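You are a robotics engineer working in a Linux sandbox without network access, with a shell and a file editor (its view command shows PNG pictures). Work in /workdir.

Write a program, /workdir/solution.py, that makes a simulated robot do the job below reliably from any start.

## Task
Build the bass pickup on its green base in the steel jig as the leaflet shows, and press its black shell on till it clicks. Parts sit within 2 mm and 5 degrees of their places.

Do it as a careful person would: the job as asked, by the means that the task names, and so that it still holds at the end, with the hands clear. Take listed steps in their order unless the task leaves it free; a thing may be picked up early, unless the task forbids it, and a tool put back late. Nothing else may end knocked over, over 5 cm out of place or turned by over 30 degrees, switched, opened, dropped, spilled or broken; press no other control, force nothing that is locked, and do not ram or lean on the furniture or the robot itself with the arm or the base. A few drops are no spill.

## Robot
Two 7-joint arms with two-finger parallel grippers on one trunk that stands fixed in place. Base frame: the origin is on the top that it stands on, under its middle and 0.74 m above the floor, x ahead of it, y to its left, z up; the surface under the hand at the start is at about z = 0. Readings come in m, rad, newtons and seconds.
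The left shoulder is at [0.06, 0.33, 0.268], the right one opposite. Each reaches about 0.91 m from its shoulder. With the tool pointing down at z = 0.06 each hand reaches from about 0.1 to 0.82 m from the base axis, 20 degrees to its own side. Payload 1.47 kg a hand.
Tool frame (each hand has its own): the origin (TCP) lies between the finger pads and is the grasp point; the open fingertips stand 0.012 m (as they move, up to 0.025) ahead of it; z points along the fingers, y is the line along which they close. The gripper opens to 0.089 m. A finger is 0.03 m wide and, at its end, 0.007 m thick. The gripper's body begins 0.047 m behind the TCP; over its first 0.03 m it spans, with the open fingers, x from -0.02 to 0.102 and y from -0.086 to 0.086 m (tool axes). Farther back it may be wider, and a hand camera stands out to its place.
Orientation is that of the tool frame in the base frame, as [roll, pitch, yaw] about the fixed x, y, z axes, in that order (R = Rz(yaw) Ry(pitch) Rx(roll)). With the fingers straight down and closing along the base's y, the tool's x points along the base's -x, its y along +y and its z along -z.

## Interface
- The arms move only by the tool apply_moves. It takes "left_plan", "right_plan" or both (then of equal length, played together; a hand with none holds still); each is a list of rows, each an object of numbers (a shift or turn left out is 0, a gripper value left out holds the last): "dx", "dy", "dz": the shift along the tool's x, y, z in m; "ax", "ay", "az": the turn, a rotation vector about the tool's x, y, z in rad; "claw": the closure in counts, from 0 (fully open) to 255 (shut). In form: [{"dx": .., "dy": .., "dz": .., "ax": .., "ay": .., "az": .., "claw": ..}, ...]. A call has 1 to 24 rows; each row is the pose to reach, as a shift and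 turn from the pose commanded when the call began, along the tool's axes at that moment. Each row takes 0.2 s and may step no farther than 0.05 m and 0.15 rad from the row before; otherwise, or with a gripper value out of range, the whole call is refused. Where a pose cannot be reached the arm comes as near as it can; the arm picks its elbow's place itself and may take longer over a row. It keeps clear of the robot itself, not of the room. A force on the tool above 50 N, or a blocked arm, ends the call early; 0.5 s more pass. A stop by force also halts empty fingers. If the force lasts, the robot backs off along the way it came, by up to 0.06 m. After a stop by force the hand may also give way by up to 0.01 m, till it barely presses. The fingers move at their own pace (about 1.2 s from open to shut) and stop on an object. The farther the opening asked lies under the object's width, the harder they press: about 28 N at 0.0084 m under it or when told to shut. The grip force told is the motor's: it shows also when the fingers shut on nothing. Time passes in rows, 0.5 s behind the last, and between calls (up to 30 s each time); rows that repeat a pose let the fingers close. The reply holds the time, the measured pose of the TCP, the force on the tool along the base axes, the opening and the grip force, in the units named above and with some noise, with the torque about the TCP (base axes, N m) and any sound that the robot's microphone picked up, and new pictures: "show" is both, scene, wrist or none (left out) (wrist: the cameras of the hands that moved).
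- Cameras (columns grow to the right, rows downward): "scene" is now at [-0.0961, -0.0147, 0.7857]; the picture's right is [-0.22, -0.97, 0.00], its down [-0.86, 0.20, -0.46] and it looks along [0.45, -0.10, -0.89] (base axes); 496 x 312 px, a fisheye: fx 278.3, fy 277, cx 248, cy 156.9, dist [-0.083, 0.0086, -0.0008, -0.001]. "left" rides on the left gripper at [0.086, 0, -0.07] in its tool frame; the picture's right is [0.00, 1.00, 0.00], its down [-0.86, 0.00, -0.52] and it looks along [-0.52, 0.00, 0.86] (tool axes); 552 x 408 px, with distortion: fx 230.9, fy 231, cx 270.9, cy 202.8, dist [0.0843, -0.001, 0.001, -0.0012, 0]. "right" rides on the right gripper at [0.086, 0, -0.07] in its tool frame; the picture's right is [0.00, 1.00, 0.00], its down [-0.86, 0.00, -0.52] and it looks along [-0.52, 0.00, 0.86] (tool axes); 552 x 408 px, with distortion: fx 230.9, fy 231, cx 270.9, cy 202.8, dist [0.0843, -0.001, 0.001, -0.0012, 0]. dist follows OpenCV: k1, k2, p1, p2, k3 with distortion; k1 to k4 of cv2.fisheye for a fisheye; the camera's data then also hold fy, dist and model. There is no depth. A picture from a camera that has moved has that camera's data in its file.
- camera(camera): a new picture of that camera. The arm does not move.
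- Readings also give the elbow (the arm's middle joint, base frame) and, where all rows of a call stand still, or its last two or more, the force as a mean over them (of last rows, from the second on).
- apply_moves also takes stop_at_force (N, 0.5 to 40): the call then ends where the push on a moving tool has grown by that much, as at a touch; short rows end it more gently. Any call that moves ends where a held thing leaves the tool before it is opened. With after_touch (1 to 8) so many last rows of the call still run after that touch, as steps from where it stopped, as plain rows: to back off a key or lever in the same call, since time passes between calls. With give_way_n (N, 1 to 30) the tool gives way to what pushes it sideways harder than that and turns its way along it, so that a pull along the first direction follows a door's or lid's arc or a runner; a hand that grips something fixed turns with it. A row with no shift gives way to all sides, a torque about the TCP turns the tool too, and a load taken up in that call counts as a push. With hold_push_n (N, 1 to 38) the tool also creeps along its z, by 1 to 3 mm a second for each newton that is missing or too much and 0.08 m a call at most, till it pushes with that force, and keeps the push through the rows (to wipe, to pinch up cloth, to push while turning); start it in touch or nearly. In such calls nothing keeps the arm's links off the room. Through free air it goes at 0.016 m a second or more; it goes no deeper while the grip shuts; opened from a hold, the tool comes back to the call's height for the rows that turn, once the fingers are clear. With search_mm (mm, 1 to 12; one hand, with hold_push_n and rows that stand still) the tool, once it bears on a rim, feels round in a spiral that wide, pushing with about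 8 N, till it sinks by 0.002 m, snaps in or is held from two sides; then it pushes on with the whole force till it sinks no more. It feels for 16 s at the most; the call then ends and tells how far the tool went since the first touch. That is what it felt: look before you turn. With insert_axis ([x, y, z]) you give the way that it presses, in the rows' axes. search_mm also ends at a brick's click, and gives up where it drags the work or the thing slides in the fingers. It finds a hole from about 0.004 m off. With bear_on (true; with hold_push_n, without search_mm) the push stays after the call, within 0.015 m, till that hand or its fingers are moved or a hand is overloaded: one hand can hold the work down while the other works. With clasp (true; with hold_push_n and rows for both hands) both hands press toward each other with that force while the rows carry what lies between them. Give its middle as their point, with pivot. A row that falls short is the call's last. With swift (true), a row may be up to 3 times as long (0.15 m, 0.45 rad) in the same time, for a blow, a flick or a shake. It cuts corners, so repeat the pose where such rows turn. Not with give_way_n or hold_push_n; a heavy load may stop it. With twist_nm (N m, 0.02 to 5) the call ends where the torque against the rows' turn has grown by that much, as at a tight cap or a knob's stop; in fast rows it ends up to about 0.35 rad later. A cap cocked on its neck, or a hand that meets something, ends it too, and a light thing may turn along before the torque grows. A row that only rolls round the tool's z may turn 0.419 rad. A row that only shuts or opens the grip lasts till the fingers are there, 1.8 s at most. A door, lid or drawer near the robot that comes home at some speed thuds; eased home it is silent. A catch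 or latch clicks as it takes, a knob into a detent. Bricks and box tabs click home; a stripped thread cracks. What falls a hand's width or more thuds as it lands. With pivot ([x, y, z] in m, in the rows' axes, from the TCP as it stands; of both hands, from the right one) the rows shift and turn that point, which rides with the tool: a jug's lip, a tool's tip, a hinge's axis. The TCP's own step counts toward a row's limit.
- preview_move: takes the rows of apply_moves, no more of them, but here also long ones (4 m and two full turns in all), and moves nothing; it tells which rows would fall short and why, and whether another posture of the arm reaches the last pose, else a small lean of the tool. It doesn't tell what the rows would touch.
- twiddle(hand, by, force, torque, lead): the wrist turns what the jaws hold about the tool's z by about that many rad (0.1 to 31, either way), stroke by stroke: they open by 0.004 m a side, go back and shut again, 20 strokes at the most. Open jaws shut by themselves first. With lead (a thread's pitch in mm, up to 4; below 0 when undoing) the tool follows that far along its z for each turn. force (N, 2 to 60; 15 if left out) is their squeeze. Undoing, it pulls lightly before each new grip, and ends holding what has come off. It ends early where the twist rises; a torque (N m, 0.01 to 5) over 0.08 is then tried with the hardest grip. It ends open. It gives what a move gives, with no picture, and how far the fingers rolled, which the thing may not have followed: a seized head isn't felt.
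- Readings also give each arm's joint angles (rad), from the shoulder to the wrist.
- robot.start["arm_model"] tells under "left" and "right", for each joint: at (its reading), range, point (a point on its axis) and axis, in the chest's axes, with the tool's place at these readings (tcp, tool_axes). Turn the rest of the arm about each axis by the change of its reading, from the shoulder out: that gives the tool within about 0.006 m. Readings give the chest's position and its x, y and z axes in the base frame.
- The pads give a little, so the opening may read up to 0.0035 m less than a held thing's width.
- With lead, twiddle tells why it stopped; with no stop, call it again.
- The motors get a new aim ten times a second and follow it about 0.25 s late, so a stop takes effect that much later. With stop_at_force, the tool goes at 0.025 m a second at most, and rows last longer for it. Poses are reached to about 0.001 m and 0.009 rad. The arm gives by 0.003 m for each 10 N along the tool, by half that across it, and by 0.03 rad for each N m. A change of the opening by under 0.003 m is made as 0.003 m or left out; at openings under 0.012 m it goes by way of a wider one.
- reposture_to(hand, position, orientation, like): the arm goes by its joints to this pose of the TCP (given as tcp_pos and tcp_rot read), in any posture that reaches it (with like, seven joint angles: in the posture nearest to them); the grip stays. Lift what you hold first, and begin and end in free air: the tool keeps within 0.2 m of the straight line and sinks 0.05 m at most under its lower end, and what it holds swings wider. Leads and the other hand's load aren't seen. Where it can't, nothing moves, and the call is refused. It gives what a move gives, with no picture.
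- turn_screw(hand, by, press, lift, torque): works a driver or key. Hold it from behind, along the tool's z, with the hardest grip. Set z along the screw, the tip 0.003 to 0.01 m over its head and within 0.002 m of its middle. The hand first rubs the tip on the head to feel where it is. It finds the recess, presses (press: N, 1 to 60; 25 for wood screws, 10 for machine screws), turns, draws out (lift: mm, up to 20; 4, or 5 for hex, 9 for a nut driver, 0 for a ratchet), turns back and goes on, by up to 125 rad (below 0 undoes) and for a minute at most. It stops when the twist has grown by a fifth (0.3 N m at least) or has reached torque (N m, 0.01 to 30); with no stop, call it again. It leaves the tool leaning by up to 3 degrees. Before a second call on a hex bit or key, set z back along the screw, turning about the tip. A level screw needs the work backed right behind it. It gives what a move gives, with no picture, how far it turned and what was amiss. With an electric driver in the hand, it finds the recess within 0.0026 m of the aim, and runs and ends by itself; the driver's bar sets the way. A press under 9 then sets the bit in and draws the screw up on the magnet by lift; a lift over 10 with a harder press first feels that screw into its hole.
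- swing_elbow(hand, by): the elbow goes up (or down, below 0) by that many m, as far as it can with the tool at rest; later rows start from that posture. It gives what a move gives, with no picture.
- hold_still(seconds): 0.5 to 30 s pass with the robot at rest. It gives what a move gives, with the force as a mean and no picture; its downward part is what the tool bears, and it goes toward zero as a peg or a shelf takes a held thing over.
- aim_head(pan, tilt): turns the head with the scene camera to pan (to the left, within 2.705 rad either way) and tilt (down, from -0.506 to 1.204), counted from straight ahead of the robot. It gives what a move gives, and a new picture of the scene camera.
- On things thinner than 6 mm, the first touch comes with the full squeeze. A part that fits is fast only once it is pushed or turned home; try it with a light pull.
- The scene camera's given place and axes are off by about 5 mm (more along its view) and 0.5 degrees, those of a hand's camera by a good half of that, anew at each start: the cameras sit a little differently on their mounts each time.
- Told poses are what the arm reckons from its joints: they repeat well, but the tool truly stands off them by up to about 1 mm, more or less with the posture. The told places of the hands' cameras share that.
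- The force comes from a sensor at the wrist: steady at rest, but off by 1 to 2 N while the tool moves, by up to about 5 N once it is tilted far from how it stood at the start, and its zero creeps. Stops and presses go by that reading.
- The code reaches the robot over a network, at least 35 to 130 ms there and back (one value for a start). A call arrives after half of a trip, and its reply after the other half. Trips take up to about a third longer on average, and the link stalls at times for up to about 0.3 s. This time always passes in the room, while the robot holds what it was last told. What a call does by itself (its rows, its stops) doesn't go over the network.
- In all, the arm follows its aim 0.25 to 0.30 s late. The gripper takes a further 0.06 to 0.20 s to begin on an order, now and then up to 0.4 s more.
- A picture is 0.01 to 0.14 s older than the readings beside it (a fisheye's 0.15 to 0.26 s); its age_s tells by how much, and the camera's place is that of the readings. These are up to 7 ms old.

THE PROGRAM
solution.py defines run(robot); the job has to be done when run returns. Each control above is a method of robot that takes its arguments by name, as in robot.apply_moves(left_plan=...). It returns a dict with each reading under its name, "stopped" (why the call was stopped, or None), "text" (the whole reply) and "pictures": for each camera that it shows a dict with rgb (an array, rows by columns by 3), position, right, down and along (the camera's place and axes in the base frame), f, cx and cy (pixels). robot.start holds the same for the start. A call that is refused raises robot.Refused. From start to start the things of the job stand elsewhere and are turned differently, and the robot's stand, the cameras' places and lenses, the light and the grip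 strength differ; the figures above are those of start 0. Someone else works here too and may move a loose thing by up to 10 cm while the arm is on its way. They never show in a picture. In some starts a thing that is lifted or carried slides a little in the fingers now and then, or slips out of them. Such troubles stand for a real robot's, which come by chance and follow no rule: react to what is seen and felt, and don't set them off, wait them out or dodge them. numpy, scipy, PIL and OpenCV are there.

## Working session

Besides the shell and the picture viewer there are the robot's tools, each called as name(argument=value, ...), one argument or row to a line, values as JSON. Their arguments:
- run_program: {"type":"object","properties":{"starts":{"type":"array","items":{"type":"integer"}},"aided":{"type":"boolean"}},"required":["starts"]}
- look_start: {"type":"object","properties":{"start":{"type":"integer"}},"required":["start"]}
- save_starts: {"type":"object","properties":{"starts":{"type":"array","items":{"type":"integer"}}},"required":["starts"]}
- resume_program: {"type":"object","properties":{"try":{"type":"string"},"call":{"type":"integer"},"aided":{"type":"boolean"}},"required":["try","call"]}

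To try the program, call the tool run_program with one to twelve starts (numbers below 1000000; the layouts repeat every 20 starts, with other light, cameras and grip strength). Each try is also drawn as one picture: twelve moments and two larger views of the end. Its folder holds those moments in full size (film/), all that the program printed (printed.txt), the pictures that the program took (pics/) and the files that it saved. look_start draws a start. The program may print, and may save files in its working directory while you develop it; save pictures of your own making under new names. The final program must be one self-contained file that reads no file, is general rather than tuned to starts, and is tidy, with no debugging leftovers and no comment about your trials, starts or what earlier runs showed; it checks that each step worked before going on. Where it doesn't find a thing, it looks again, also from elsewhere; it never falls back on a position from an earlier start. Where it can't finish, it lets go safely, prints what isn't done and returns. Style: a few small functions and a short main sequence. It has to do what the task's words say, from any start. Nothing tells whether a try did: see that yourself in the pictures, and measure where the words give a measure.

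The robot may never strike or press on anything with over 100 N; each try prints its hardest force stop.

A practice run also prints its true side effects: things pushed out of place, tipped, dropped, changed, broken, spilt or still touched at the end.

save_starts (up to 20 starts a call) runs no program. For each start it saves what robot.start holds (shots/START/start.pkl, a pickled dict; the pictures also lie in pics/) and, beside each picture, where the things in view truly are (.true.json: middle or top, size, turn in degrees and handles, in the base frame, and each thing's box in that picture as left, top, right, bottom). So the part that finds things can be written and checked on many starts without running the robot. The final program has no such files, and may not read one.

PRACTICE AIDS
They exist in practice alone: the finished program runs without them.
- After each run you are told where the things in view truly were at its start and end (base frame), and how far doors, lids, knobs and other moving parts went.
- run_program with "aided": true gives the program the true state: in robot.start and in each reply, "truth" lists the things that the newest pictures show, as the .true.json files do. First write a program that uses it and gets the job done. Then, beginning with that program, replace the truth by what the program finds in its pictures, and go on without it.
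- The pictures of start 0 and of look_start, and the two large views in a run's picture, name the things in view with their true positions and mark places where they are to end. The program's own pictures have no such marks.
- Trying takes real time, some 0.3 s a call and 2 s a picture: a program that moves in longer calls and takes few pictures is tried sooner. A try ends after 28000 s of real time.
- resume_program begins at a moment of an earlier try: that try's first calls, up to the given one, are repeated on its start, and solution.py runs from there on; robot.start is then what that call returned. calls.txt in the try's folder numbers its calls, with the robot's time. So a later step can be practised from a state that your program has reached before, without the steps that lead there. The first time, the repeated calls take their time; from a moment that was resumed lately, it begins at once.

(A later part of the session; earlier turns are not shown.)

```bash
cd /workdir; ls; wc -l src/*; cat mk.sh; cat src/00_head.py src/10_arm.py src/20_hand.py
```

```text
__pycache__
dev
mk.sh
pics
runs
shots
solution.py
src
src_v1
start0
tmp
   78 src/00_head.py
  100 src/10_arm.py
  232 src/20_hand.py
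  152 src/30_view.py
   57 src/35_chart.py
  127 src/40_parts.py
  165 src/50_bench.py
   78 src/60_grip.py
  150 src/65_pick.py
   96 src/68_watch.py
  193 src/70_build.py
 1428 total
#!/bin/bash
# mk.sh [extra dev files] -> development build;  mk.sh final -> clean build
cd /workdir
if [ "$1" = final ]; then cat src/*.py | grep -v '^ *note(' > solution.py; else cat src/*.py "$@" dev/log.py > solution.py; fi
python -m py_compile solution.py && wc -l solution.py
"""Build the bass pickup in its jig: keeper bars, ferrite bar, coils, pole pieces, shell."""
import collections
import contextlib
import copy
import functools
import heapq
import itertools

import cv2
import numpy as np
from scipy.spatial.transform import Rotation

MM = 0.001
UP = np.array([0.0, 0.0, 1.0])


class Trouble(Exception):
    """A step did not work out."""


class Slip(Exception):
    """The fingers have lost what they held."""


class DeadEnd(Exception):
    """The job cannot be finished."""


def turn(vector):
    return Rotation.from_rotvec(vector).as_matrix()


def unit(vectors):
    return vectors / (np.linalg.norm(vectors, axis=-1, keepdims=True) + 1e-12)


def wrapped(angle):
    return (angle + np.pi) % (2 * np.pi) - np.pi


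def frame(position, yaw=0.0, axes=None):
    pose = np.eye(4)
    pose[:3, :3] = turn(yaw * UP) if axes is None else axes
    pose[:3, 3] = position
    return pose


def downward(position, yaw, lean=0.0):
    """Tool pose with the fingers down and the camera's side toward yaw."""
    return frame(position, axes=turn(yaw * UP) @ turn([np.pi, 0, 0]) @ turn([0, lean, 0]))


def shifted(pose, shift):
    return frame(pose[:3, 3] + shift, axes=pose[:3, :3])


def carry(pose, points):
    return np.asarray(points) @ pose[:3, :3].T + pose[:3, 3]


def heading(pose):
    return np.arctan2(pose[1, 0], pose[0, 0])


def tilt(pose):
    return np.arccos(min(pose[2, 2], 1))


def step_between(a, b):
    """Shift and turn from pose a to pose b, in a's axes."""
    step = np.linalg.inv(a) @ b
    return np.r_[step[:3, 3], Rotation.from_matrix(step[:3, :3]).as_rotvec()]


def stepped(pose, step):
    return pose @ frame(step[:3], axes=turn(step[3:]))


# ---------------------------------------------------------------- arms

# Balls round the upright right arm: the joint that carries each, its place from the shoulder, its radius.
ARM_BALLS = np.array([
    [0, 0, 0, -.21, .055], [0, 0, 0, -.14, .05], [0, 0, 0, -.07, .05], [1, 0, 0, 0, .055],
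    [2, 0, .078, 0, .052], [2, 0, .07, .09, .05], [2, 0, .005, .11, .052], [2, 0, 0, .18, .048],
    [3, .02, 0, .24, .05], [3, .052, -.01, .293, .055], [4, .052, -.068, .293, .05],
    [4, .015, -.066, .335, .048], [4, -.025, -.058, .385, .05], [4, -.025, 0, .40, .05],
    [5, -.025, 0, .48, .045], [5, -.025, -.02, .55, .045], [5, -.025, -.05, .63, .04],
    [6, -.025, 0, .635, .042], [6, -.095, 0, .635, .042], [6, -.101, 0, .70, .042]])
# Balls round the shut hand, in the tool frame; the first column spreads them with the opening.
HAND_BALLS = np.array([
    [0, 0, 0, -.135, .042], [0, 0, .018, -.085, .032], [0, 0, -.018, -.085, .032],
    [0, .086, 0, -.077, .024], [0, .06, 0, -.115, .018],
    [.4, 0, .028, -.042, .022], [-.4, 0, -.028, -.042, .022],
    [.5, 0, .01, -.012, .015], [-.5, 0, -.01, -.012, .015]])
# Points under the camera and on the hand's back, in the tool frame.
BODY = np.array([(.07, 0, -.05), (.1, 0, -.05), *((-.02, y, z) for y in (-.06, -.03, 0, .03, .06) for z in (-.05, -.075)),
                 *((-.04, y, z) for y in (-.025, 0, .025) for z in (-.1, -.13, -.16))])
FINGER = np.array([[0, 0], [7.5, 0], [11, 25], [15, 45], [17, 62], [0, 62]]) * MM  # its section: out from the pad, up from the tip
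FULL_OPENING = 0.089


def tip_reach(opening):
    """How far the fingertips stand ahead of the TCP at this opening."""
    return -0.0297 + np.sqrt(0.055 ** 2 - (opening / 2 - 0.009) ** 2)


def finger_points(opening):
    """Points on both fingers, in the tool frame."""
    x, out, up = (g.ravel() for g in np.meshgrid(np.linspace(-15, 15, 7) * MM, [0, 1], np.arange(5) * 9 * MM))
    points = np.c_[x, opening / 2 + out * np.interp(up, FINGER[1:5, 1], FINGER[1:5, 0]), tip_reach(opening) - up]
    return np.r_[points, points * [1, -1, 1]]


class Chain:
    """Kinematics of one arm, for many postures at once."""

    def __init__(self, start, side):
        model, chest = start["arm_model"][side], np.array(start["chest position"])
        self.limits = np.array(model["range"])
        self.points, self.axes = np.array(model["point"]) + chest, np.array(model["axis"])
        upright = self.links(-np.array([model["at"]]))[0]
        self.tool = upright[7] @ frame(model["tcp"] + chest, axes=np.array(model["tool_axes"]).T)
        self.points = np.array([carry(t, p) for t, p in zip(upright, self.points)])
        self.axes = np.array([t[:3, :3] @ a for t, a in zip(upright, self.axes)])
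        self.shoulder = self.points[0]
        self.arm_balls = ARM_BALLS[:, 1:4] * [1, 1 if side == "right" else -1, 1] + self.shoulder

    def links(self, q):
        links = [np.tile(np.eye(4), (len(q), 1, 1))]
        for point, axis, angles in zip(self.points, self.axes, q.T):
            joint = links[0].copy()
            joint[:, :3, :3] = turn(angles[:, None] * axis)
            joint[:, :3, 3] = point - joint[:, :3, :3] @ point
            links.append(links[-1] @ joint)
        return np.stack(links, 1)

    def tools(self, q):
        return self.links(q)[:, 7] @ self.tool

    def solve(self, q, goals, rounds=25):
        """The postures next to q that reach the goals, and whether they do."""
        for _ in range(rounds):
            links = self.links(q)
            tool = links[:, 7] @ self.tool
            twist = Rotation.from_matrix(goals[..., :3, :3] @ tool[:, :3, :3].mT).as_rotvec()
            miss = np.c_[goals[..., :3, 3] - tool[:, :3, 3], twist * 0.3]
            axes = np.einsum("njab,jb->nja", links[:, :7, :3, :3], self.axes)
            points = np.einsum("njab,jb->nja", links[:, :7, :3, :3], self.points) + links[:, :7, :3, 3]
            rates = np.concatenate([np.cross(axes, tool[:, None, :3, 3] - points), axes * 0.3], 2)
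            change = (rates @ np.linalg.solve(rates.mT @ rates + 1e-5 * np.eye(6), miss[..., None]))[..., 0]
            q = q + change / np.maximum(1, 2.5 * np.abs(change).max(1, keepdims=True))
        return q, np.abs(miss).max(1) < 0.5 * MM

    def postures(self, goal):
        """Postures with the elbow up that reach the goal, swung to either side."""
        sense, way = self.axes[0, 2], goal[:3, 3] - self.shoulder
        swing, lean = (g.ravel() for g in np.meshgrid(np.linspace(-2.4, 2.4, 13), [-0.6, -0.2, 0.2, 0.6]))
        bearing = np.arctan2(way[1], way[0])
        seeds = np.tile([0, 0, 0, 2.2, 0, 0.8, 0.0], (len(swing), 1))
        seeds[:, 0], seeds[:, 1], seeds[:, 2] = sense * (bearing - swing), lean, sense * swing
        seeds[:, 6] = sense * wrapped(bearing - heading(goal))
        q, reached = self.solve(seeds, goal)
        middle = self.limits.mean(1)
        q = middle + wrapped(q - middle)
        return q[reached & (self.slack(q) > 0.06)]

    def slack(self, q):
        return np.minimum(q - self.limits[:, 0], self.limits[:, 1] - q).min(-1)

    def balls(self, q, opening):
        links = self.links(q)
        owners = links[:, ARM_BALLS[:, 0].astype(int)]
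        arm = np.einsum("nsab,sb->nsa", owners[..., :3, :3], self.arm_balls) + owners[..., :3, 3]
        tool = links[:, 7] @ self.tool
        hand = (HAND_BALLS[:, 1:4] + np.outer(HAND_BALLS[:, 0], [0, opening, 0])) @ tool[:, :3, :3].mT
        return np.concatenate([arm, hand + tool[:, None, :3, 3]], 1), np.r_[ARM_BALLS[:, 4], HAND_BALLS[:, 4]]


class Room:
    """What the arms must keep off: the head's post, the walls ahead and to the right, and the leaflets."""

    POST = np.array([[0, 0, .02, .055], [.055, .012, .097, .02], [.055, -.012, .097, .02], [.025, 0, .097, .032],
                     *([-.012, 0, z, .028] for z in np.arange(.06, .7, .03))])

    def __init__(self, corner, leaflets):
        self.corner, self.leaflets = corner, leaflets

    def distance(self, points):
        gaps = [self.corner[0] - points[..., 0], points[..., 1] - self.corner[1], ball_gap(points, self.POST[:, :3], self.POST[:, 3])]
        for foot in self.leaflets:
            depth, side, height = np.moveaxis(carry(np.linalg.inv(foot), points), -1, 0)
            gaps.append(box_gap(np.stack([0.454 * height - 0.891 * depth, np.abs(side) - 0.21, height - 0.265], -1)))
        return np.min(gaps, 0)


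def box_gap(beyond):
    """Distance from a box, below zero inside it, given how far points lie beyond each pair of its faces."""
    return np.linalg.norm(np.maximum(beyond, 0), axis=-1) + np.minimum(beyond.max(-1), 0)


def ball_gap(points, centres, radii):
    return (np.linalg.norm(points[..., None, :] - centres, axis=-1) - radii).min(-1)


CLEAR = 0.05  # what is carried at this height passes over everything on the table
FOOT_MARGIN = 0.025  # the robot keeps its hand about this far off the arm's own foot
DETOURS = np.array([[-.08, 0, 0], [.08, 0, 0], [0, 0, .08], [.16, 0, .04], [-.12, 0, .1]])


class Hand:
    """One arm with its gripper and camera."""

    def __init__(self, robot, side):
        self.robot, self.side, self.chain = robot, side, Chain(robot.start, side)
        self.room = self.other = self.jig = self.load = None
        self.sense, self.clicked = 1 if side == "right" else -1, False
        self.mount, self.bias = np.zeros(6), np.zeros(3)
        self.read(robot.start)
        self.aim = self.pose

    def read(self, reply):
        side = self.side
        axes = Rotation.from_euler("xyz", reply[side + "_tcp_rot"]).as_matrix()
        self.pose = frame(reply[side + "_tcp_pos"] + self.bias, axes=axes)
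        self.joints = np.array(reply[side + "_joint angles"])
        self.opening, self.force = reply[side + "_width"], np.array(reply[side + "_ft_force"])
        self.reply, self.clicked = reply, self.clicked or "heard: snap" in reply["text"]

    def look(self):
        """A picture from this hand. Its camera's told pose is finer than the tool's, so it is kept."""
        view = View(self.robot.camera(camera=self.side)["pictures"][self.side], self.mount, self.opening)
        pose = view.told @ np.linalg.inv(CAMERA)
        drift = 0.3 * (pose[:3, 3] - self.pose[:3, 3])
        self.pose, self.bias, self.aim = pose, self.bias + drift, shifted(self.aim, drift)
        return view

    def clearance(self, q, opening):
        """The least gap between this arm and anything tall, for each posture."""
        centres, radii = self.chain.balls(q, opening)
        others, other_radii = self.other.chain.balls(self.other.joints[None], self.other.opening)
        gaps = np.minimum(self.room.distance(centres), ball_gap(centres, others[0], other_radii) - 0.01)
        wrist = len(ARM_BALLS) - 4
        own = radii[:7] + FOOT_MARGIN * (np.arange(7) < 3)
        gaps[:, wrist:] = np.minimum(gaps[:, wrist:], ball_gap(centres[:, wrist:], centres[:, None, :7], own))
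        gaps[:, wrist:wrist + 4] = np.minimum(gaps[:, wrist:wrist + 4], centres[:, wrist:wrist + 4, 2] - 0.025)
        return (gaps - radii)[:, 4:].min(1)

    def options(self, goal, opening, below=None):
        """Postures for the goal, the best first, with their costs; below is a pose to go on to."""
        q = self.chain.postures(goal)
        if not len(q):
            return q, np.zeros(0), np.zeros(0)
        gap, slack = self.clearance(q, opening), self.chain.slack(q)
        if below is not None:
            lower, reached = self.chain.solve(q, below, 6)
            gap = np.where(reached, np.minimum(gap, self.clearance(lower, opening)), -1)
            slack = np.minimum(slack, self.chain.slack(lower))
        cost = (100 * np.maximum(0.04 - gap, 0) + 8 * np.maximum(0.25 - slack, 0) + np.abs(q[:, 4])
                + 0.1 * np.abs(q[:, 2]) + 0.15 * np.abs(q - self.joints)[:, :3].max(1))
        order = [i for i in np.argsort(cost) if slack[i] > 0.04 and gap[i] > -0.005]
        return q[order], cost[order], gap[order]

    def route(self, goal, posture, via):
        """Postures along straight lines through via to the goal."""
        corners = np.array([self.pose[:3, 3], *via, goal[:3, 3]])
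        along = np.r_[0, np.cumsum(np.linalg.norm(np.diff(corners, axis=0), axis=1) + 1e-6)]
        share = np.linspace(0, 1, 25)
        q = self.joints + np.outer(share, posture - self.joints)
        poses = self.chain.tools(q)
        poses[:, :3, 3] = np.transpose([np.interp(share * along[-1], along, c) for c in corners.T])
        q, reached = self.chain.solve(q, poses, 6)
        return q if reached.all() and self.chain.slack(q).min() > 0.02 else None

    def legs(self, route):
        """The fewest stops on a route between which the joints can go straight, and the gap kept."""
        points, tools, gap = self.extremes(), self.chain.tools(route), self.clearance(route, self.opening).min()
        floor = min(carry(tool, points)[:, 2].min() for tool in tools[[0, -1]]) - 0.005
        for count in (1, 2, 3, 4, 6, 12):
            stops = np.arange(0, len(route), (len(route) - 1) // count)
            q = np.transpose([np.interp(np.arange(len(route)), stops, joint) for joint in route[stops].T])
            swept, kept = self.chain.tools(q), self.clearance(q, self.opening).min()
            high = (swept[:, 2, :3] @ points.T + swept[:, 2, 3:]).min() > floor
            if high and np.abs(swept - tools)[:, :3, 3].max() < 0.08 and kept > gap - 0.01:
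                break
        return route[stops[1:]], kept if high else -1

    def ways(self, goal, below):
        """Stops on ways to the goal: first those that keep well clear of the room, then the tight ones."""
        postures, _, gaps = self.options(goal, self.opening, below)
        here = self.clearance(self.joints[None], self.opening)[0]
        middle, tight = (self.pose[:3, 3] + goal[:3, 3]) / 2, []
        for via in [[], *([middle + way] for way in DETOURS)]:
            for posture, end in list(zip(postures, gaps))[:16:2]:
                route = self.route(goal, posture, via)
                if route is not None:
                    stops, gap = self.legs(route)
                    if gap > min(0.02, here - 0.003, end - 0.003):
                        yield stops
                    elif gap > min(0.003, here - 0.003):
                        tight.append((gap, stops))
        yield from (stops for _, stops in sorted(tight, key=lambda way: -way[0]))
        share, chance = np.linspace(0, 1, 25)[:, None], np.random.default_rng(0)
        for size, posture in itertools.product(np.linspace(0, 0.8, 40), postures[:16:4]):
            route = self.joints + share * (posture - self.joints) + np.sin(np.pi * share) * chance.normal(0, size, 7)
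            stops, gap = self.legs(route)
            if gap > min(0.015, here - 0.003, gaps[0] - 0.003) and self.chain.slack(stops).min() > 0.02:
                yield stops

    def travel(self, goal, below=None):
        """Go through free air to the goal, in a posture from which the pose below is in reach too."""
        for attempt in range(8):
            stops = next(itertools.islice(self.ways(goal, below), attempt, None), None)
            if stops is None:
                break
            with contextlib.suppress(self.robot.Refused):
                for posture, pose in zip(stops, [*self.chain.tools(stops)[:-1], goal]):
                    back = self.joints, self.pose
                    if self.reposture(posture, pose):
                        self.reposture(*back)
                        raise Trouble(f"the {self.side} arm met something on its way")
                return
        raise Trouble(f"the {self.side} hand has no free way to {goal[:3, 3].round(3)}")

    def reposture(self, posture, pose):
        self.read(self.robot.reposture_to(
            hand=self.side, position=(pose[:3, 3] - self.bias).tolist(), like=posture.tolist(),
            orientation=Rotation.from_matrix(pose[:3, :3]).as_euler("xyz").tolist()))
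        return self.arrive(pose)

    def arrive(self, goal):
        """Take note of where a move ended and that the load is still there; tells if it ended early."""
        stopped = self.reply["stopped"] or ""
        self.aim = self.pose if stopped else goal
        if self.load and (self.opening < 5 * MM or "left the tool" in stopped):
            note("  opening", self.opening * 1000, self.pose, stopped[:40])
            lost, self.load = self.load, None
            raise Slip(f"the {lost.kind.name} is not in the fingers")
        return bool(stopped)

    def peer(self, spot, height, yaws=np.arange(12) * np.pi / 6, lean=0.0):
        """A picture of a spot on the table, from as nearly over it as the camera can get."""
        plans = []
        for slant in (0.3, 0.55, 0.8):
            for yaw in yaws:
                tool = downward([0, 0, 0], yaw, lean)
                eye = carry(frame([*spot[:2], height], yaw), [(slant - 0.6 * lean) * height, 0, 0])
                goal = shifted(tool, eye - carry(tool, CAMERA[:3, 3]))
                costs = self.options(goal, FULL_OPENING)[1]
                if len(costs):
                    plans.append((costs[0] + 3 * slant + 0.1 * abs(wrapped(yaw - heading(self.pose))), goal))
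            if plans and min(cost for cost, _ in plans) < 3 * slant + 1:
                break
        for _, goal in sorted(plans, key=lambda plan: plan[0])[:4]:
            with contextlib.suppress(Trouble):
                self.travel(goal)
                self.grip(FULL_OPENING)
                return [self.look()]
        return []

    def rows(self, goal, pace=0.02, rest=0):
        step = step_between(self.aim, goal)
        count = int(min(24 - rest, 1 + max(np.linalg.norm(step[:3]) / pace, np.linalg.norm(step[3:]) / 0.12)))
        shares = [*np.linspace(0, 1, count + 1)[1:], *[1] * rest]
        return [dict(zip(("dx", "dy", "dz", "ax", "ay", "az"), (step * share).tolist())) for share in shares]

    def reaches(self, goal):
        return "would fall short" not in self.robot.preview_move(**{self.side + "_plan": self.rows(goal)})["text"]

    def move(self, goal, pace=0.02, opening=None, rest=0, **manner):
        """Go straight to a near pose, pace metres a row; tells if the move was stopped."""
        rows = self.rows(goal, pace, rest)
        if opening is not None:
            rows = [dict(row, claw=255 * (1 - opening / FULL_OPENING)) for row in rows]
        self.read(self.robot.apply_moves(**{self.side + "_plan": rows}, **manner))
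        return self.arrive(goal)

    def grip(self, opening):
        if abs(opening - self.opening) > 2 * MM:
            self.move(self.aim, opening=opening)

    def rise(self, height=CLEAR):
        """Go straight up till the fingertips and the load are at least this high."""
        climb = height - carry(self.pose, self.extremes())[:, 2].min()
        if climb > MM:
            self.move(shifted(self.aim, climb * UP), pace=0.01)

    def extremes(self):
        return np.r_[finger_points(self.opening), BODY, self.load.corners() if self.load else BODY]

    def release(self, play):
        self.load = None
        self.grip(min(self.opening + play, FULL_OPENING))
        self.rise()

    def touch(self, spot, yaw, opening=0.0, force=4):
        """Lower the fingertips on a spot till they push with this force; gives how far above it they do."""
        pose = downward(spot + tip_reach(opening) * UP, yaw)
        self.travel(shifted(pose, (CLEAR - spot[2]) * UP), pose)
        self.move(self.aim, opening=opening, rest=1 + int(abs(opening - self.opening) / 0.015))
        self.move(shifted(pose, -(3 + 0.35 * force) * MM * UP), pace=2 * MM, stop_at_force=force)
        return (self.pose - pose)[2, 3]

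    def wiggle(self, size):
        """Rub to and fro under a light push, so that a part under the fingertips finds its seat."""
        path = [(0, 0), (1, 0), (0, 0), (-1, 0), (0, 0), (0, 0.6), (0, 0), (0, -0.6), (0, 0)]
        rows = [dict(dx=size * x, dy=size * y) for x, y in path for _ in range(2)]
        self.read(self.robot.apply_moves(**{self.side + "_plan": rows}, hold_push_n=5))
        self.aim = self.pose
```

```bash
cd /workdir; cat src/30_view.py src/35_chart.py src/40_parts.py
```

```text
# ---------------------------------------------------------------- pictures

LIGHT, GREEN, WARM, GLOW = range(4)
FAINT = np.array([0.06, 0.025, 0.025, 0.035], np.float32)  # changes of these tones that barely make an edge
PLAIN = np.array([0.08, 0.08, 0.045, 0.06])  # and those that make a plain one
CAMERA = frame([0.086, 0, -0.07], axes=turn([0, -0.5435, 0]) @ turn(np.pi / 2 * UP))


class View:
    """A picture and its camera; mount is the correction to the camera's told pose."""

    def __init__(self, picture, mount=np.zeros(6), opening=None):
        self.rgb, self.lens = picture["rgb"], picture
        self.told = frame(picture["position"], axes=np.transpose([picture[k] for k in ("right", "down", "along")]))
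        self.camera = stepped(self.told, mount)
        red, green, blue = np.moveaxis(cv2.GaussianBlur(self.rgb.astype(np.float32), (0, 0), 0.7), -1, 0)
        total = red + green + blue + 30
        light, warm = np.log(total), 3 * (red - blue) / total
        self.tones = np.dstack([light, 3 * (2 * green - red - blue) / total, warm, warm + 0.2 * light])
        for side in () if opening is None else (-1, 1):
            corners = [[x, side * (opening / 2 + y), tip_reach(opening) - z] for y, z in FINGER for x in (-.015, .015)]
            self.hide(carry(self.told @ np.linalg.inv(CAMERA), corners))

    def hide(self, corners):
        """Leave out the part of the picture that a body with these corners covers."""
        mask = np.zeros(self.rgb.shape[:2], np.uint8)
        cv2.fillConvexPoly(mask, cv2.convexHull(self.project(corners).round().astype(np.int32)), 1)
        self.tones[mask > 0] = np.nan

    def pixels(self, points):
        """Where points, given in the camera's axes, fall in the picture; far outside if unseen."""
        x, y, z = np.moveaxis(points, -1, 0)
        k = self.lens["dist"]
        if self.lens["model"] == "fisheye":
            radius = np.hypot(x, y) + 1e-9
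            angle = np.arctan2(radius, z)
            scale = angle * np.polyval([*k[3::-1], 1], angle ** 2) / radius
            u, v = x * scale, y * scale
        else:
            x, y = x / np.maximum(z, 1e-3), y / np.maximum(z, 1e-3)
            r2 = np.minimum(x * x + y * y, 4)
            scale = np.polyval([k[4], k[1], k[0], 1], r2)
            u = x * scale + 2 * k[2] * x * y + k[3] * (r2 + 2 * x * x)
            v = y * scale + 2 * k[3] * x * y + k[2] * (r2 + 2 * y * y)
        return np.stack([self.lens["f"] * u + self.lens["cx"], self.lens["fy"] * v + self.lens["cy"]], -1)

    def project(self, points):
        return self.pixels(carry(np.linalg.inv(self.camera), points))

    def sample(self, pixels):
        """The tones at these pixels; not a number where the picture doesn't tell."""
        pixels = np.clip(np.nan_to_num(pixels, nan=-9), -9, 9999).astype(np.float32)
        return cv2.remap(self.tones, pixels[..., 0], pixels[..., 1], cv2.INTER_CUBIC, borderValue=[np.nan] * 4)

    def shows_steel(self, point):
        """Whether the picture is neither dark nor strongly coloured at this point."""
        light, green, warm, _ = self.sample(self.project([[point]]))[0, 0] - np.nanmedian(self.tones[::8, ::8], (0, 1))
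        return light > -0.85 and abs(green) < 0.25 and warm < 0.1


class Outline:
    """Points on a thing's edges, given in mm. Across each edge, outward, a tone rises (sign 1) or
    falls (-1). An edge lies at one height where it is turned from the eye, at another where it faces it."""

    def __init__(self):
        self.rows = np.zeros((0, 13))

    def add(self, points, along, across, heights, tone, sign, radius=0):
        columns = [(points, 2), (heights, 2), (radius, 1), (along, 3), (across, 3), (tone, 1), (sign, 1)]
        rows = np.hstack([np.broadcast_to(value, (len(points), width)) for value, width in columns])
        self.rows = np.r_[self.rows, rows * ([MM] * 5 + [1] * 8)]
        return self

    def box(self, centre, half, *looks, sides=range(4), pitch=3):
        for side in sides:
            across, along = turn(side * np.pi / 2 * UP).T[:2]
            length = half[1 - side % 2] - 1.5
            spots = np.linspace(-length, length, int(2 * length / pitch) + 2)
            self.add(centre + across[:2] * half + np.outer(spots, along[:2]), along, across, *looks)
        return self

    def ring(self, centre, radius, *looks, count=24, arc=(0, 2 * np.pi)):
        angles = np.interp(np.arange(count) + 0.5, [0, count], arc)
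        outward = np.c_[np.cos(angles), np.sin(angles), 0 * angles]
        return self.add(centre + radius * outward[:, :2], np.cross(UP, outward), outward, *looks)

    def rod(self, a, b, radius, tone, sign, count=8):
        spots = np.linspace(a, b, count)
        for side in (radius, -radius):
            self.add(spots[:, :2], unit(spots[1] - spots[0]), 0, spots[:, 2:], tone, sign, side)
        return self

    def join(self, other, place=(0, 0, 0)):
        self.rows = np.r_[self.rows, other.rows + np.r_[place, place[2], np.zeros(9)]]
        return self

    def seen_from(self, eye):
        """The edges' points, and the ways along and across them."""
        radius, along, across = self.rows[:, 4:5], self.rows[:, 5:8], self.rows[:, 8:11]
        toward = eye - np.nan_to_num(self.rows[:, :3])
        facing = np.sum(toward * across, 1) > 0
        points = np.c_[self.rows[:, :2], np.where(facing, self.rows[:, 3], self.rows[:, 2])]
        side = unit(np.cross(along, toward))
        return points + radius * side, along, across + np.sign(radius) * side


def find_edges(view, outline, pose, reach):
    """For an outline at a pose in the camera's axes: its points, where their edges are seen within
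    reach pixels, the picture's direction across each, and how far each can be trusted."""
    points, along, across = outline.seen_from(np.linalg.inv(pose)[:3, 3])
    at, ahead, beside = (view.pixels(carry(pose, points + 0.2 * MM * way)) for way in (0, along, across))
    normal = (ahead - at) @ [[0, 1], [-1, 0]]
    normal = unit(normal) * np.sign(np.sum(normal * (beside - at), 1, keepdims=True))
    offsets = np.arange(-reach - 1, reach + 1.01, 0.25)
    index, tone, sign = np.arange(len(at)), outline.rows[:, 11].astype(int), outline.rows[:, 12:]
    profile = view.sample(at[:, None] + offsets[:, None] * normal[:, None])[index, :, tone]
    seen = ~np.isnan(profile).any(1)
    slope = (sign * (profile[:, 6:] - profile[:, :-6]))[seen]
    peak = 1 + np.argmax(slope[:, 1:-1] * np.exp(-0.5 * (offsets[4:-4] / reach) ** 2), 1)
    near = np.take_along_axis(slope, np.clip(peak[:, None] + np.arange(-3, 4), 0, slope.shape[1] - 1), 1)
    curve, tilt, strength = np.linalg.pinv(np.vander(np.arange(-3, 4) * 0.25, 3)) @ near.T
    nudge = -tilt / (2 * np.minimum(curve, -1e-9))
    edges = at[seen] + (offsets[peak + 3] + np.clip(nudge, -1, 1))[:, None] * normal[seen]
    return points[seen], edges, normal[seen], np.clip(strength / PLAIN[tone[seen]] - 0.3, 0, 1) * (np.abs(nudge) < 0.8)


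def fit(outline, views, pose, spread, mount_spread=np.zeros(6), reaches=(5, 3, 2, 1.5)):
    """Move an outline from a pose, by about spread, till it lies on its edges in all views.
    Gives the new pose, the share of its edges met there, and the shift of the camera that helps."""
    spread, numbers = np.r_[spread, mount_spread], np.zeros(12)

    def poses(trial):
        step = trial * spread
        return [np.linalg.inv(stepped(view.camera, step[6:])) @ stepped(pose, step[:6]) for view in views]

    def misses(trial):
        return np.concatenate([np.sum((view.pixels(carry(at, points)) - edges) * normal, 1)
                               for view, at, (points, edges, normal, _) in zip(views, poses(trial), found)])

    for reach in reaches:
        found = [find_edges(view, outline, at, reach) for view, at in zip(views, poses(numbers))]
        trust = np.concatenate([edges[3] for edges in found])
        miss, change = misses(numbers), np.zeros(12)
        rates = np.transpose([misses(numbers + 0.01 * way) - miss for way in np.eye(12)]) / 0.01
        for scale in reach * np.array([1, 0.6, 0.4, 0.3, 0.25]):
            weight = trust / (1 + ((miss + rates @ change) / scale) ** 2) ** 2
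            change = -np.linalg.solve(rates.T * weight @ rates + np.eye(12), rates.T @ (weight * miss) + numbers)
        numbers = numbers + change
    met = trust @ (np.abs(miss + rates @ change) < 0.8) / max(len(trust), len(outline.rows) / 4)
    return stepped(pose, numbers[:6] * spread[:6]), met, numbers[6:] * spread[6:]


class Chart:
    """Several views laid over one grid on the table, to search it for outlines."""

    WAYS = 16

    def __init__(self, views, low, high, cell=1.5 * MM):
        self.views, self.low, self.cell = views, np.array(low), cell
        self.grid = np.stack(np.meshgrid(*(np.arange(a, b, cell) for a, b in zip(low, high)), indexing="ij"), -1)

    def slopes(self, view, z, tone):
        """How a tone changes from cell to cell at height z, and how well the view shows each cell."""
        pixels = view.project(np.dstack([self.grid, np.full(self.grid.shape[:2], z)])).astype(np.float32)
        (ux, vx), (uy, vy) = (np.moveaxis(change, -1, 0) for change in np.gradient(pixels, axis=(0, 1)))
        slopes = np.array(np.gradient(cv2.GaussianBlur(view.sample(pixels)[..., tone], (3, 3), 0.6))) / FAINT[tone]
        strength = np.hypot(*slopes)
        weight = np.where(np.isnan(strength), 0, np.minimum(np.abs(ux * vy - uy * vx), 3) ** 2)
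        return np.nan_to_num(slopes / np.sqrt(strength ** 2 + 1)), weight

    def edges(self, tone, far, near):
        """For each of the ways across the table: how clearly the views show the tone rising along it."""
        total, weights = np.zeros((2, self.WAYS, *self.grid.shape[:2]), np.float32)
        ways = turn(np.outer(np.arange(self.WAYS), 2 * np.pi / self.WAYS * UP))[:, :2, 0].astype(np.float32)
        for view, z in itertools.product(self.views, {far, near} - {None}):
            slopes, weight = self.slopes(view, z, tone)
            toward = (view.camera[:2, 3] - self.grid).astype(np.float32)
            for way, across in enumerate(ways):
                share = weight if far == near else weight * ((toward @ across > 0) == (z == near))
                rise = across[0] * slopes[0] + across[1] * slopes[1]
                total[way] += rise * np.abs(rise) * share
                weights[way] += share
        return total / (weights + 0.1)

    def scores(self, outline, z, yaw, edges):
        """For each cell: how well the outline fits with its origin there."""
        rows, axes = outline.rows[outline.rows[:, 4] == 0], turn(yaw * UP)[:2, :2]
        shifts = np.round(rows[:, :2] @ axes.T / self.cell).astype(int)
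        ways = np.round((np.arctan2(rows[:, 9], rows[:, 8]) + yaw) / (2 * np.pi) * self.WAYS).astype(int) % self.WAYS
        total = np.zeros(self.grid.shape[:2], np.float32)
        for row, shift, way in zip(rows, shifts, ways):
            far, near = (None if np.isnan(height) else round(z + height, 4) for height in row[2:4])
            to, of = (tuple(slice(max(0, s), max(0, n + min(0, s))) for s, n in zip(step, total.shape)) for step in (-shift, shift))
            (np.add if row[12] > 0 else np.subtract)(total[to], edges(int(row[11]), far, near)[way][of], out=total[to])
        return total / len(rows)

    def search(self, outline, z, yaws):
        """The places where the outline fits better than nearby, the best first: score and pose."""
        best, turned = np.zeros((2, *self.grid.shape[:2]), np.float32)
        edges = functools.cache(self.edges)
        for yaw in yaws:
            scores = self.scores(outline, z, yaw, edges)
            turned[scores > best] = yaw
            best = np.maximum(best, scores)
        peaks = (best == cv2.dilate(best, np.ones((7, 7)))) & (best > 0.1)
        order = np.argsort(-best[peaks])[:40]
        return [(score, frame([*place, z], yaw)) for score, place, yaw in zip(best[peaks][order], self.grid[peaks][order], turned[peaks][order])]


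# ---------------------------------------------------------------- the parts

NONE = np.nan


def base_outline(bare=True):
    base = Outline().box((0, 0), (46.7, 26.15), 14.1, GREEN, -1, pitch=2.5)
    if bare:
        for y, half in ((-12.05, (34.1, 5.4)), (0, (29.1, 6.3)), (12.05, (34.1, 5.4))):
            base.box((0, y), half, (16.9, NONE), LIGHT, 1, pitch=6)
    return base


def pins_outline(*sides):
    pins = Outline()
    for x, y in itertools.product((-38.5, 38.5), sides):
        pins.rod((x, y, 21), (x, y, 29), 1.36, WARM, -1)
    return pins


def jig_outline():
    plate = Outline().box((0, 0), (74.4, 44.3), (11.8, NONE), WARM, 1, pitch=5)
    return plate.join(base_outline()).join(pins_outline(-12, 12))


def leaflet_outline():
    """The leaning card's lower edge and the black drawings of its lower row, by side and height."""
    leaflet = Outline().box((1, 0), (1, 210), 2, WARM, 1, sides=[2], pitch=16)
    shell = np.array([(40, 62), (33, 83), (13, 92), (-48, 70), (-46, 57), (-24, 38)])
    for corners in (shell + (52, 2), shell - (50, 0), np.array([(-110, 37), (-110, 83), (-202, 83), (-202, 37)])):
        for a, b in zip(corners, np.roll(corners, -1, 0)):
            side, height = np.linspace(a, b, 3 + int(np.hypot(*(b - a)) / 8))[1:-1].T
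            along = unit(np.array([1.4 * (b - a)[1], (b - a)[0], 0]))
            leaflet.add(np.c_[0.51 * height, side], along, np.cross(UP, along), height[:, None].round(-1), LIGHT, 1)
    return leaflet


def bar_outline(length, width, heights, tone):
    bar = Outline().box((0, 0), (length / 2, width / 2), heights, tone, 1, sides=[1, 3], pitch=2.5)
    return bar.box((0, 0), (length / 2, width / 2), heights, tone, 1, sides=[0, 2], pitch=0.6)


def coil_outline():
    coil = Outline()
    for x in (-28.5, -9.5, 9.5, 28.5):
        coil.ring((x, 0), 4.86, 12, LIGHT, 1)
    for x in (-38.5, 38.5):
        coil.ring((x, 0), 1.67, 12, LIGHT, 1, count=10)
    return coil


def pole_outline():
    return Outline().ring((0, 0), 4.6, 16.5, WARM, 1)


def lying_pole_outline():
    """Only the strip along its top stands out, as its sides mirror the table."""
    pole = Outline().box((0, 0), (8.25, 3), 6.4, WARM, 1, sides=[1, 3], pitch=1.5)
    return pole.box((0, 0), (8.25, 3), 8.8, WARM, 1, sides=[0, 2], pitch=0.7)


def shell_outline():
    return Outline().box((0, 0), (46, 26), (22, 0), LIGHT, 1)


class Kind:
    """A sort of thing: its size and corner radius in mm, how it looks where it lies and how well that must fit,
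    how deep the fingers take it, how it looks over the base, and what stands on it (middle and size of each box)."""

    def __init__(self, name, size, corner, outline=None, least=1, depth=0, over_base=None, raised=()):
        self.name, self.outline, self.least, self.over_base = name, outline, least, over_base or outline
        self.size, self.corner, self.depth = np.array(size) * MM, corner * MM, depth * MM
        self.boxes = np.array([(0, 0, *size), *raised]) * MM
        self.small = max(size) < 20


JIG = Kind("jig", (149, 89, 12), 0, jig_outline(), 0.3,
           raised=[(0, 0, 101, 61, 14.5), (0, 0, 88, 44, 16.5), *((x, y, 6, 6, 34) for x in (-38.5, 38.5) for y in (-12, 12))])
BOARD = Kind("board", (90, 170, 8), 0, Outline().box((0, 0), (45, 85), (8, 0), WARM, -1, pitch=6), 0.6,
             raised=[(-18, 0, 10, 162, 14), (18, 0, 10, 162, 14)])
STAND = Kind("stand", (140, 72, 11), 0, Outline().box((0, 0), (70, 36), (11, 0), GREEN, 1, pitch=6), 0.6)
TRAY = Kind("tray", (220, 95, 28), 0, Outline().box((0, 0), (105, 42.5), (28, 0), GREEN, 1, pitch=6), 0.55)
OBSTACLE = Kind("obstacle", (30, 30, 15), 0)
KEEPER = Kind("keeper bar", (66, 9, 7), 0, bar_outline(66, 9, 7, WARM), 0.6, 4, bar_outline(66, 9, (7, 0), GREEN))
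FERRITE = Kind("ferrite bar", (56, 11, 7), 0, bar_outline(56, 11, (7, 0), GLOW), 0.6, 3, bar_outline(56, 11, (7, 0), GREEN))
COIL = Kind("coil", (87, 23, 12), 11.5, coil_outline(), 0.55, 6)
POLE = Kind("pole piece", (9.5, 9.5, 16.5), 4.75, pole_outline(), 0.45, 7)
LYING_POLE = Kind("lying pole piece", (16.5, 9.5, 9.5), 0, lying_pole_outline(), 0.45, 11)
SHELL = Kind("shell", (92, 52, 22), 0, shell_outline(), 0.6, 13)
FALLEN = {POLE: LYING_POLE,
          KEEPER: Kind("keeper bar on its edge", (66, 7, 9), 0, bar_outline(66, 7, 9, WARM), 0.5, 10),
          FERRITE: Kind("ferrite bar on its edge", (56, 7, 11), 0, bar_outline(56, 7, (11, 0), GLOW), 0.5, 12)}
UPRIGHT = {fallen: kind for kind, fallen in FALLEN.items()}


class Thing:
    """A thing in the room; its pose is that of the middle of its foot."""

    def __init__(self, kind, pose, score=1.0):
        self.kind, self.pose, self.score = kind, pose, score

    def distance(self, points, level=False):
        """How far points lie outside the thing, or with level, outside its footprint."""
        boxes, corner = self.kind.boxes[:1 if level else None], self.kind.corner
        middles = np.c_[boxes[:, :2], boxes[:, 4] / 2]
        beyond = np.abs(carry(np.linalg.inv(self.pose), points)[..., None, :] - middles) - boxes[:, 2:] / 2
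        beside = box_gap(beyond[..., :2] + corner) - corner
        return (beside if level else np.maximum(beside, beyond[..., 2])).min(-1)

    def middle(self):
        return carry(self.pose, UP * self.kind.size[2] / 2)

    def top(self):
        return carry(self.pose, UP * self.kind.size[2])

    def corners(self, margin=0.0):
        signs = np.array(list(itertools.product((-1, 1), repeat=3)))
        return carry(self.pose, signs * (self.kind.size / 2 + margin) + UP * self.kind.size[2] / 2)

    def matches(self, other):
        return other.kind is self.kind and np.linalg.norm((other.pose - self.pose)[:2, 3]) < 0.012

    def overlaps(self, other):
        spine = np.outer(np.linspace(-1, 1, 9), [max(self.kind.size[0] - self.kind.size[1], 0) / 2, 0, 0])
        return other.distance(carry(self.pose, spine), level=True).min() < 4 * MM
```

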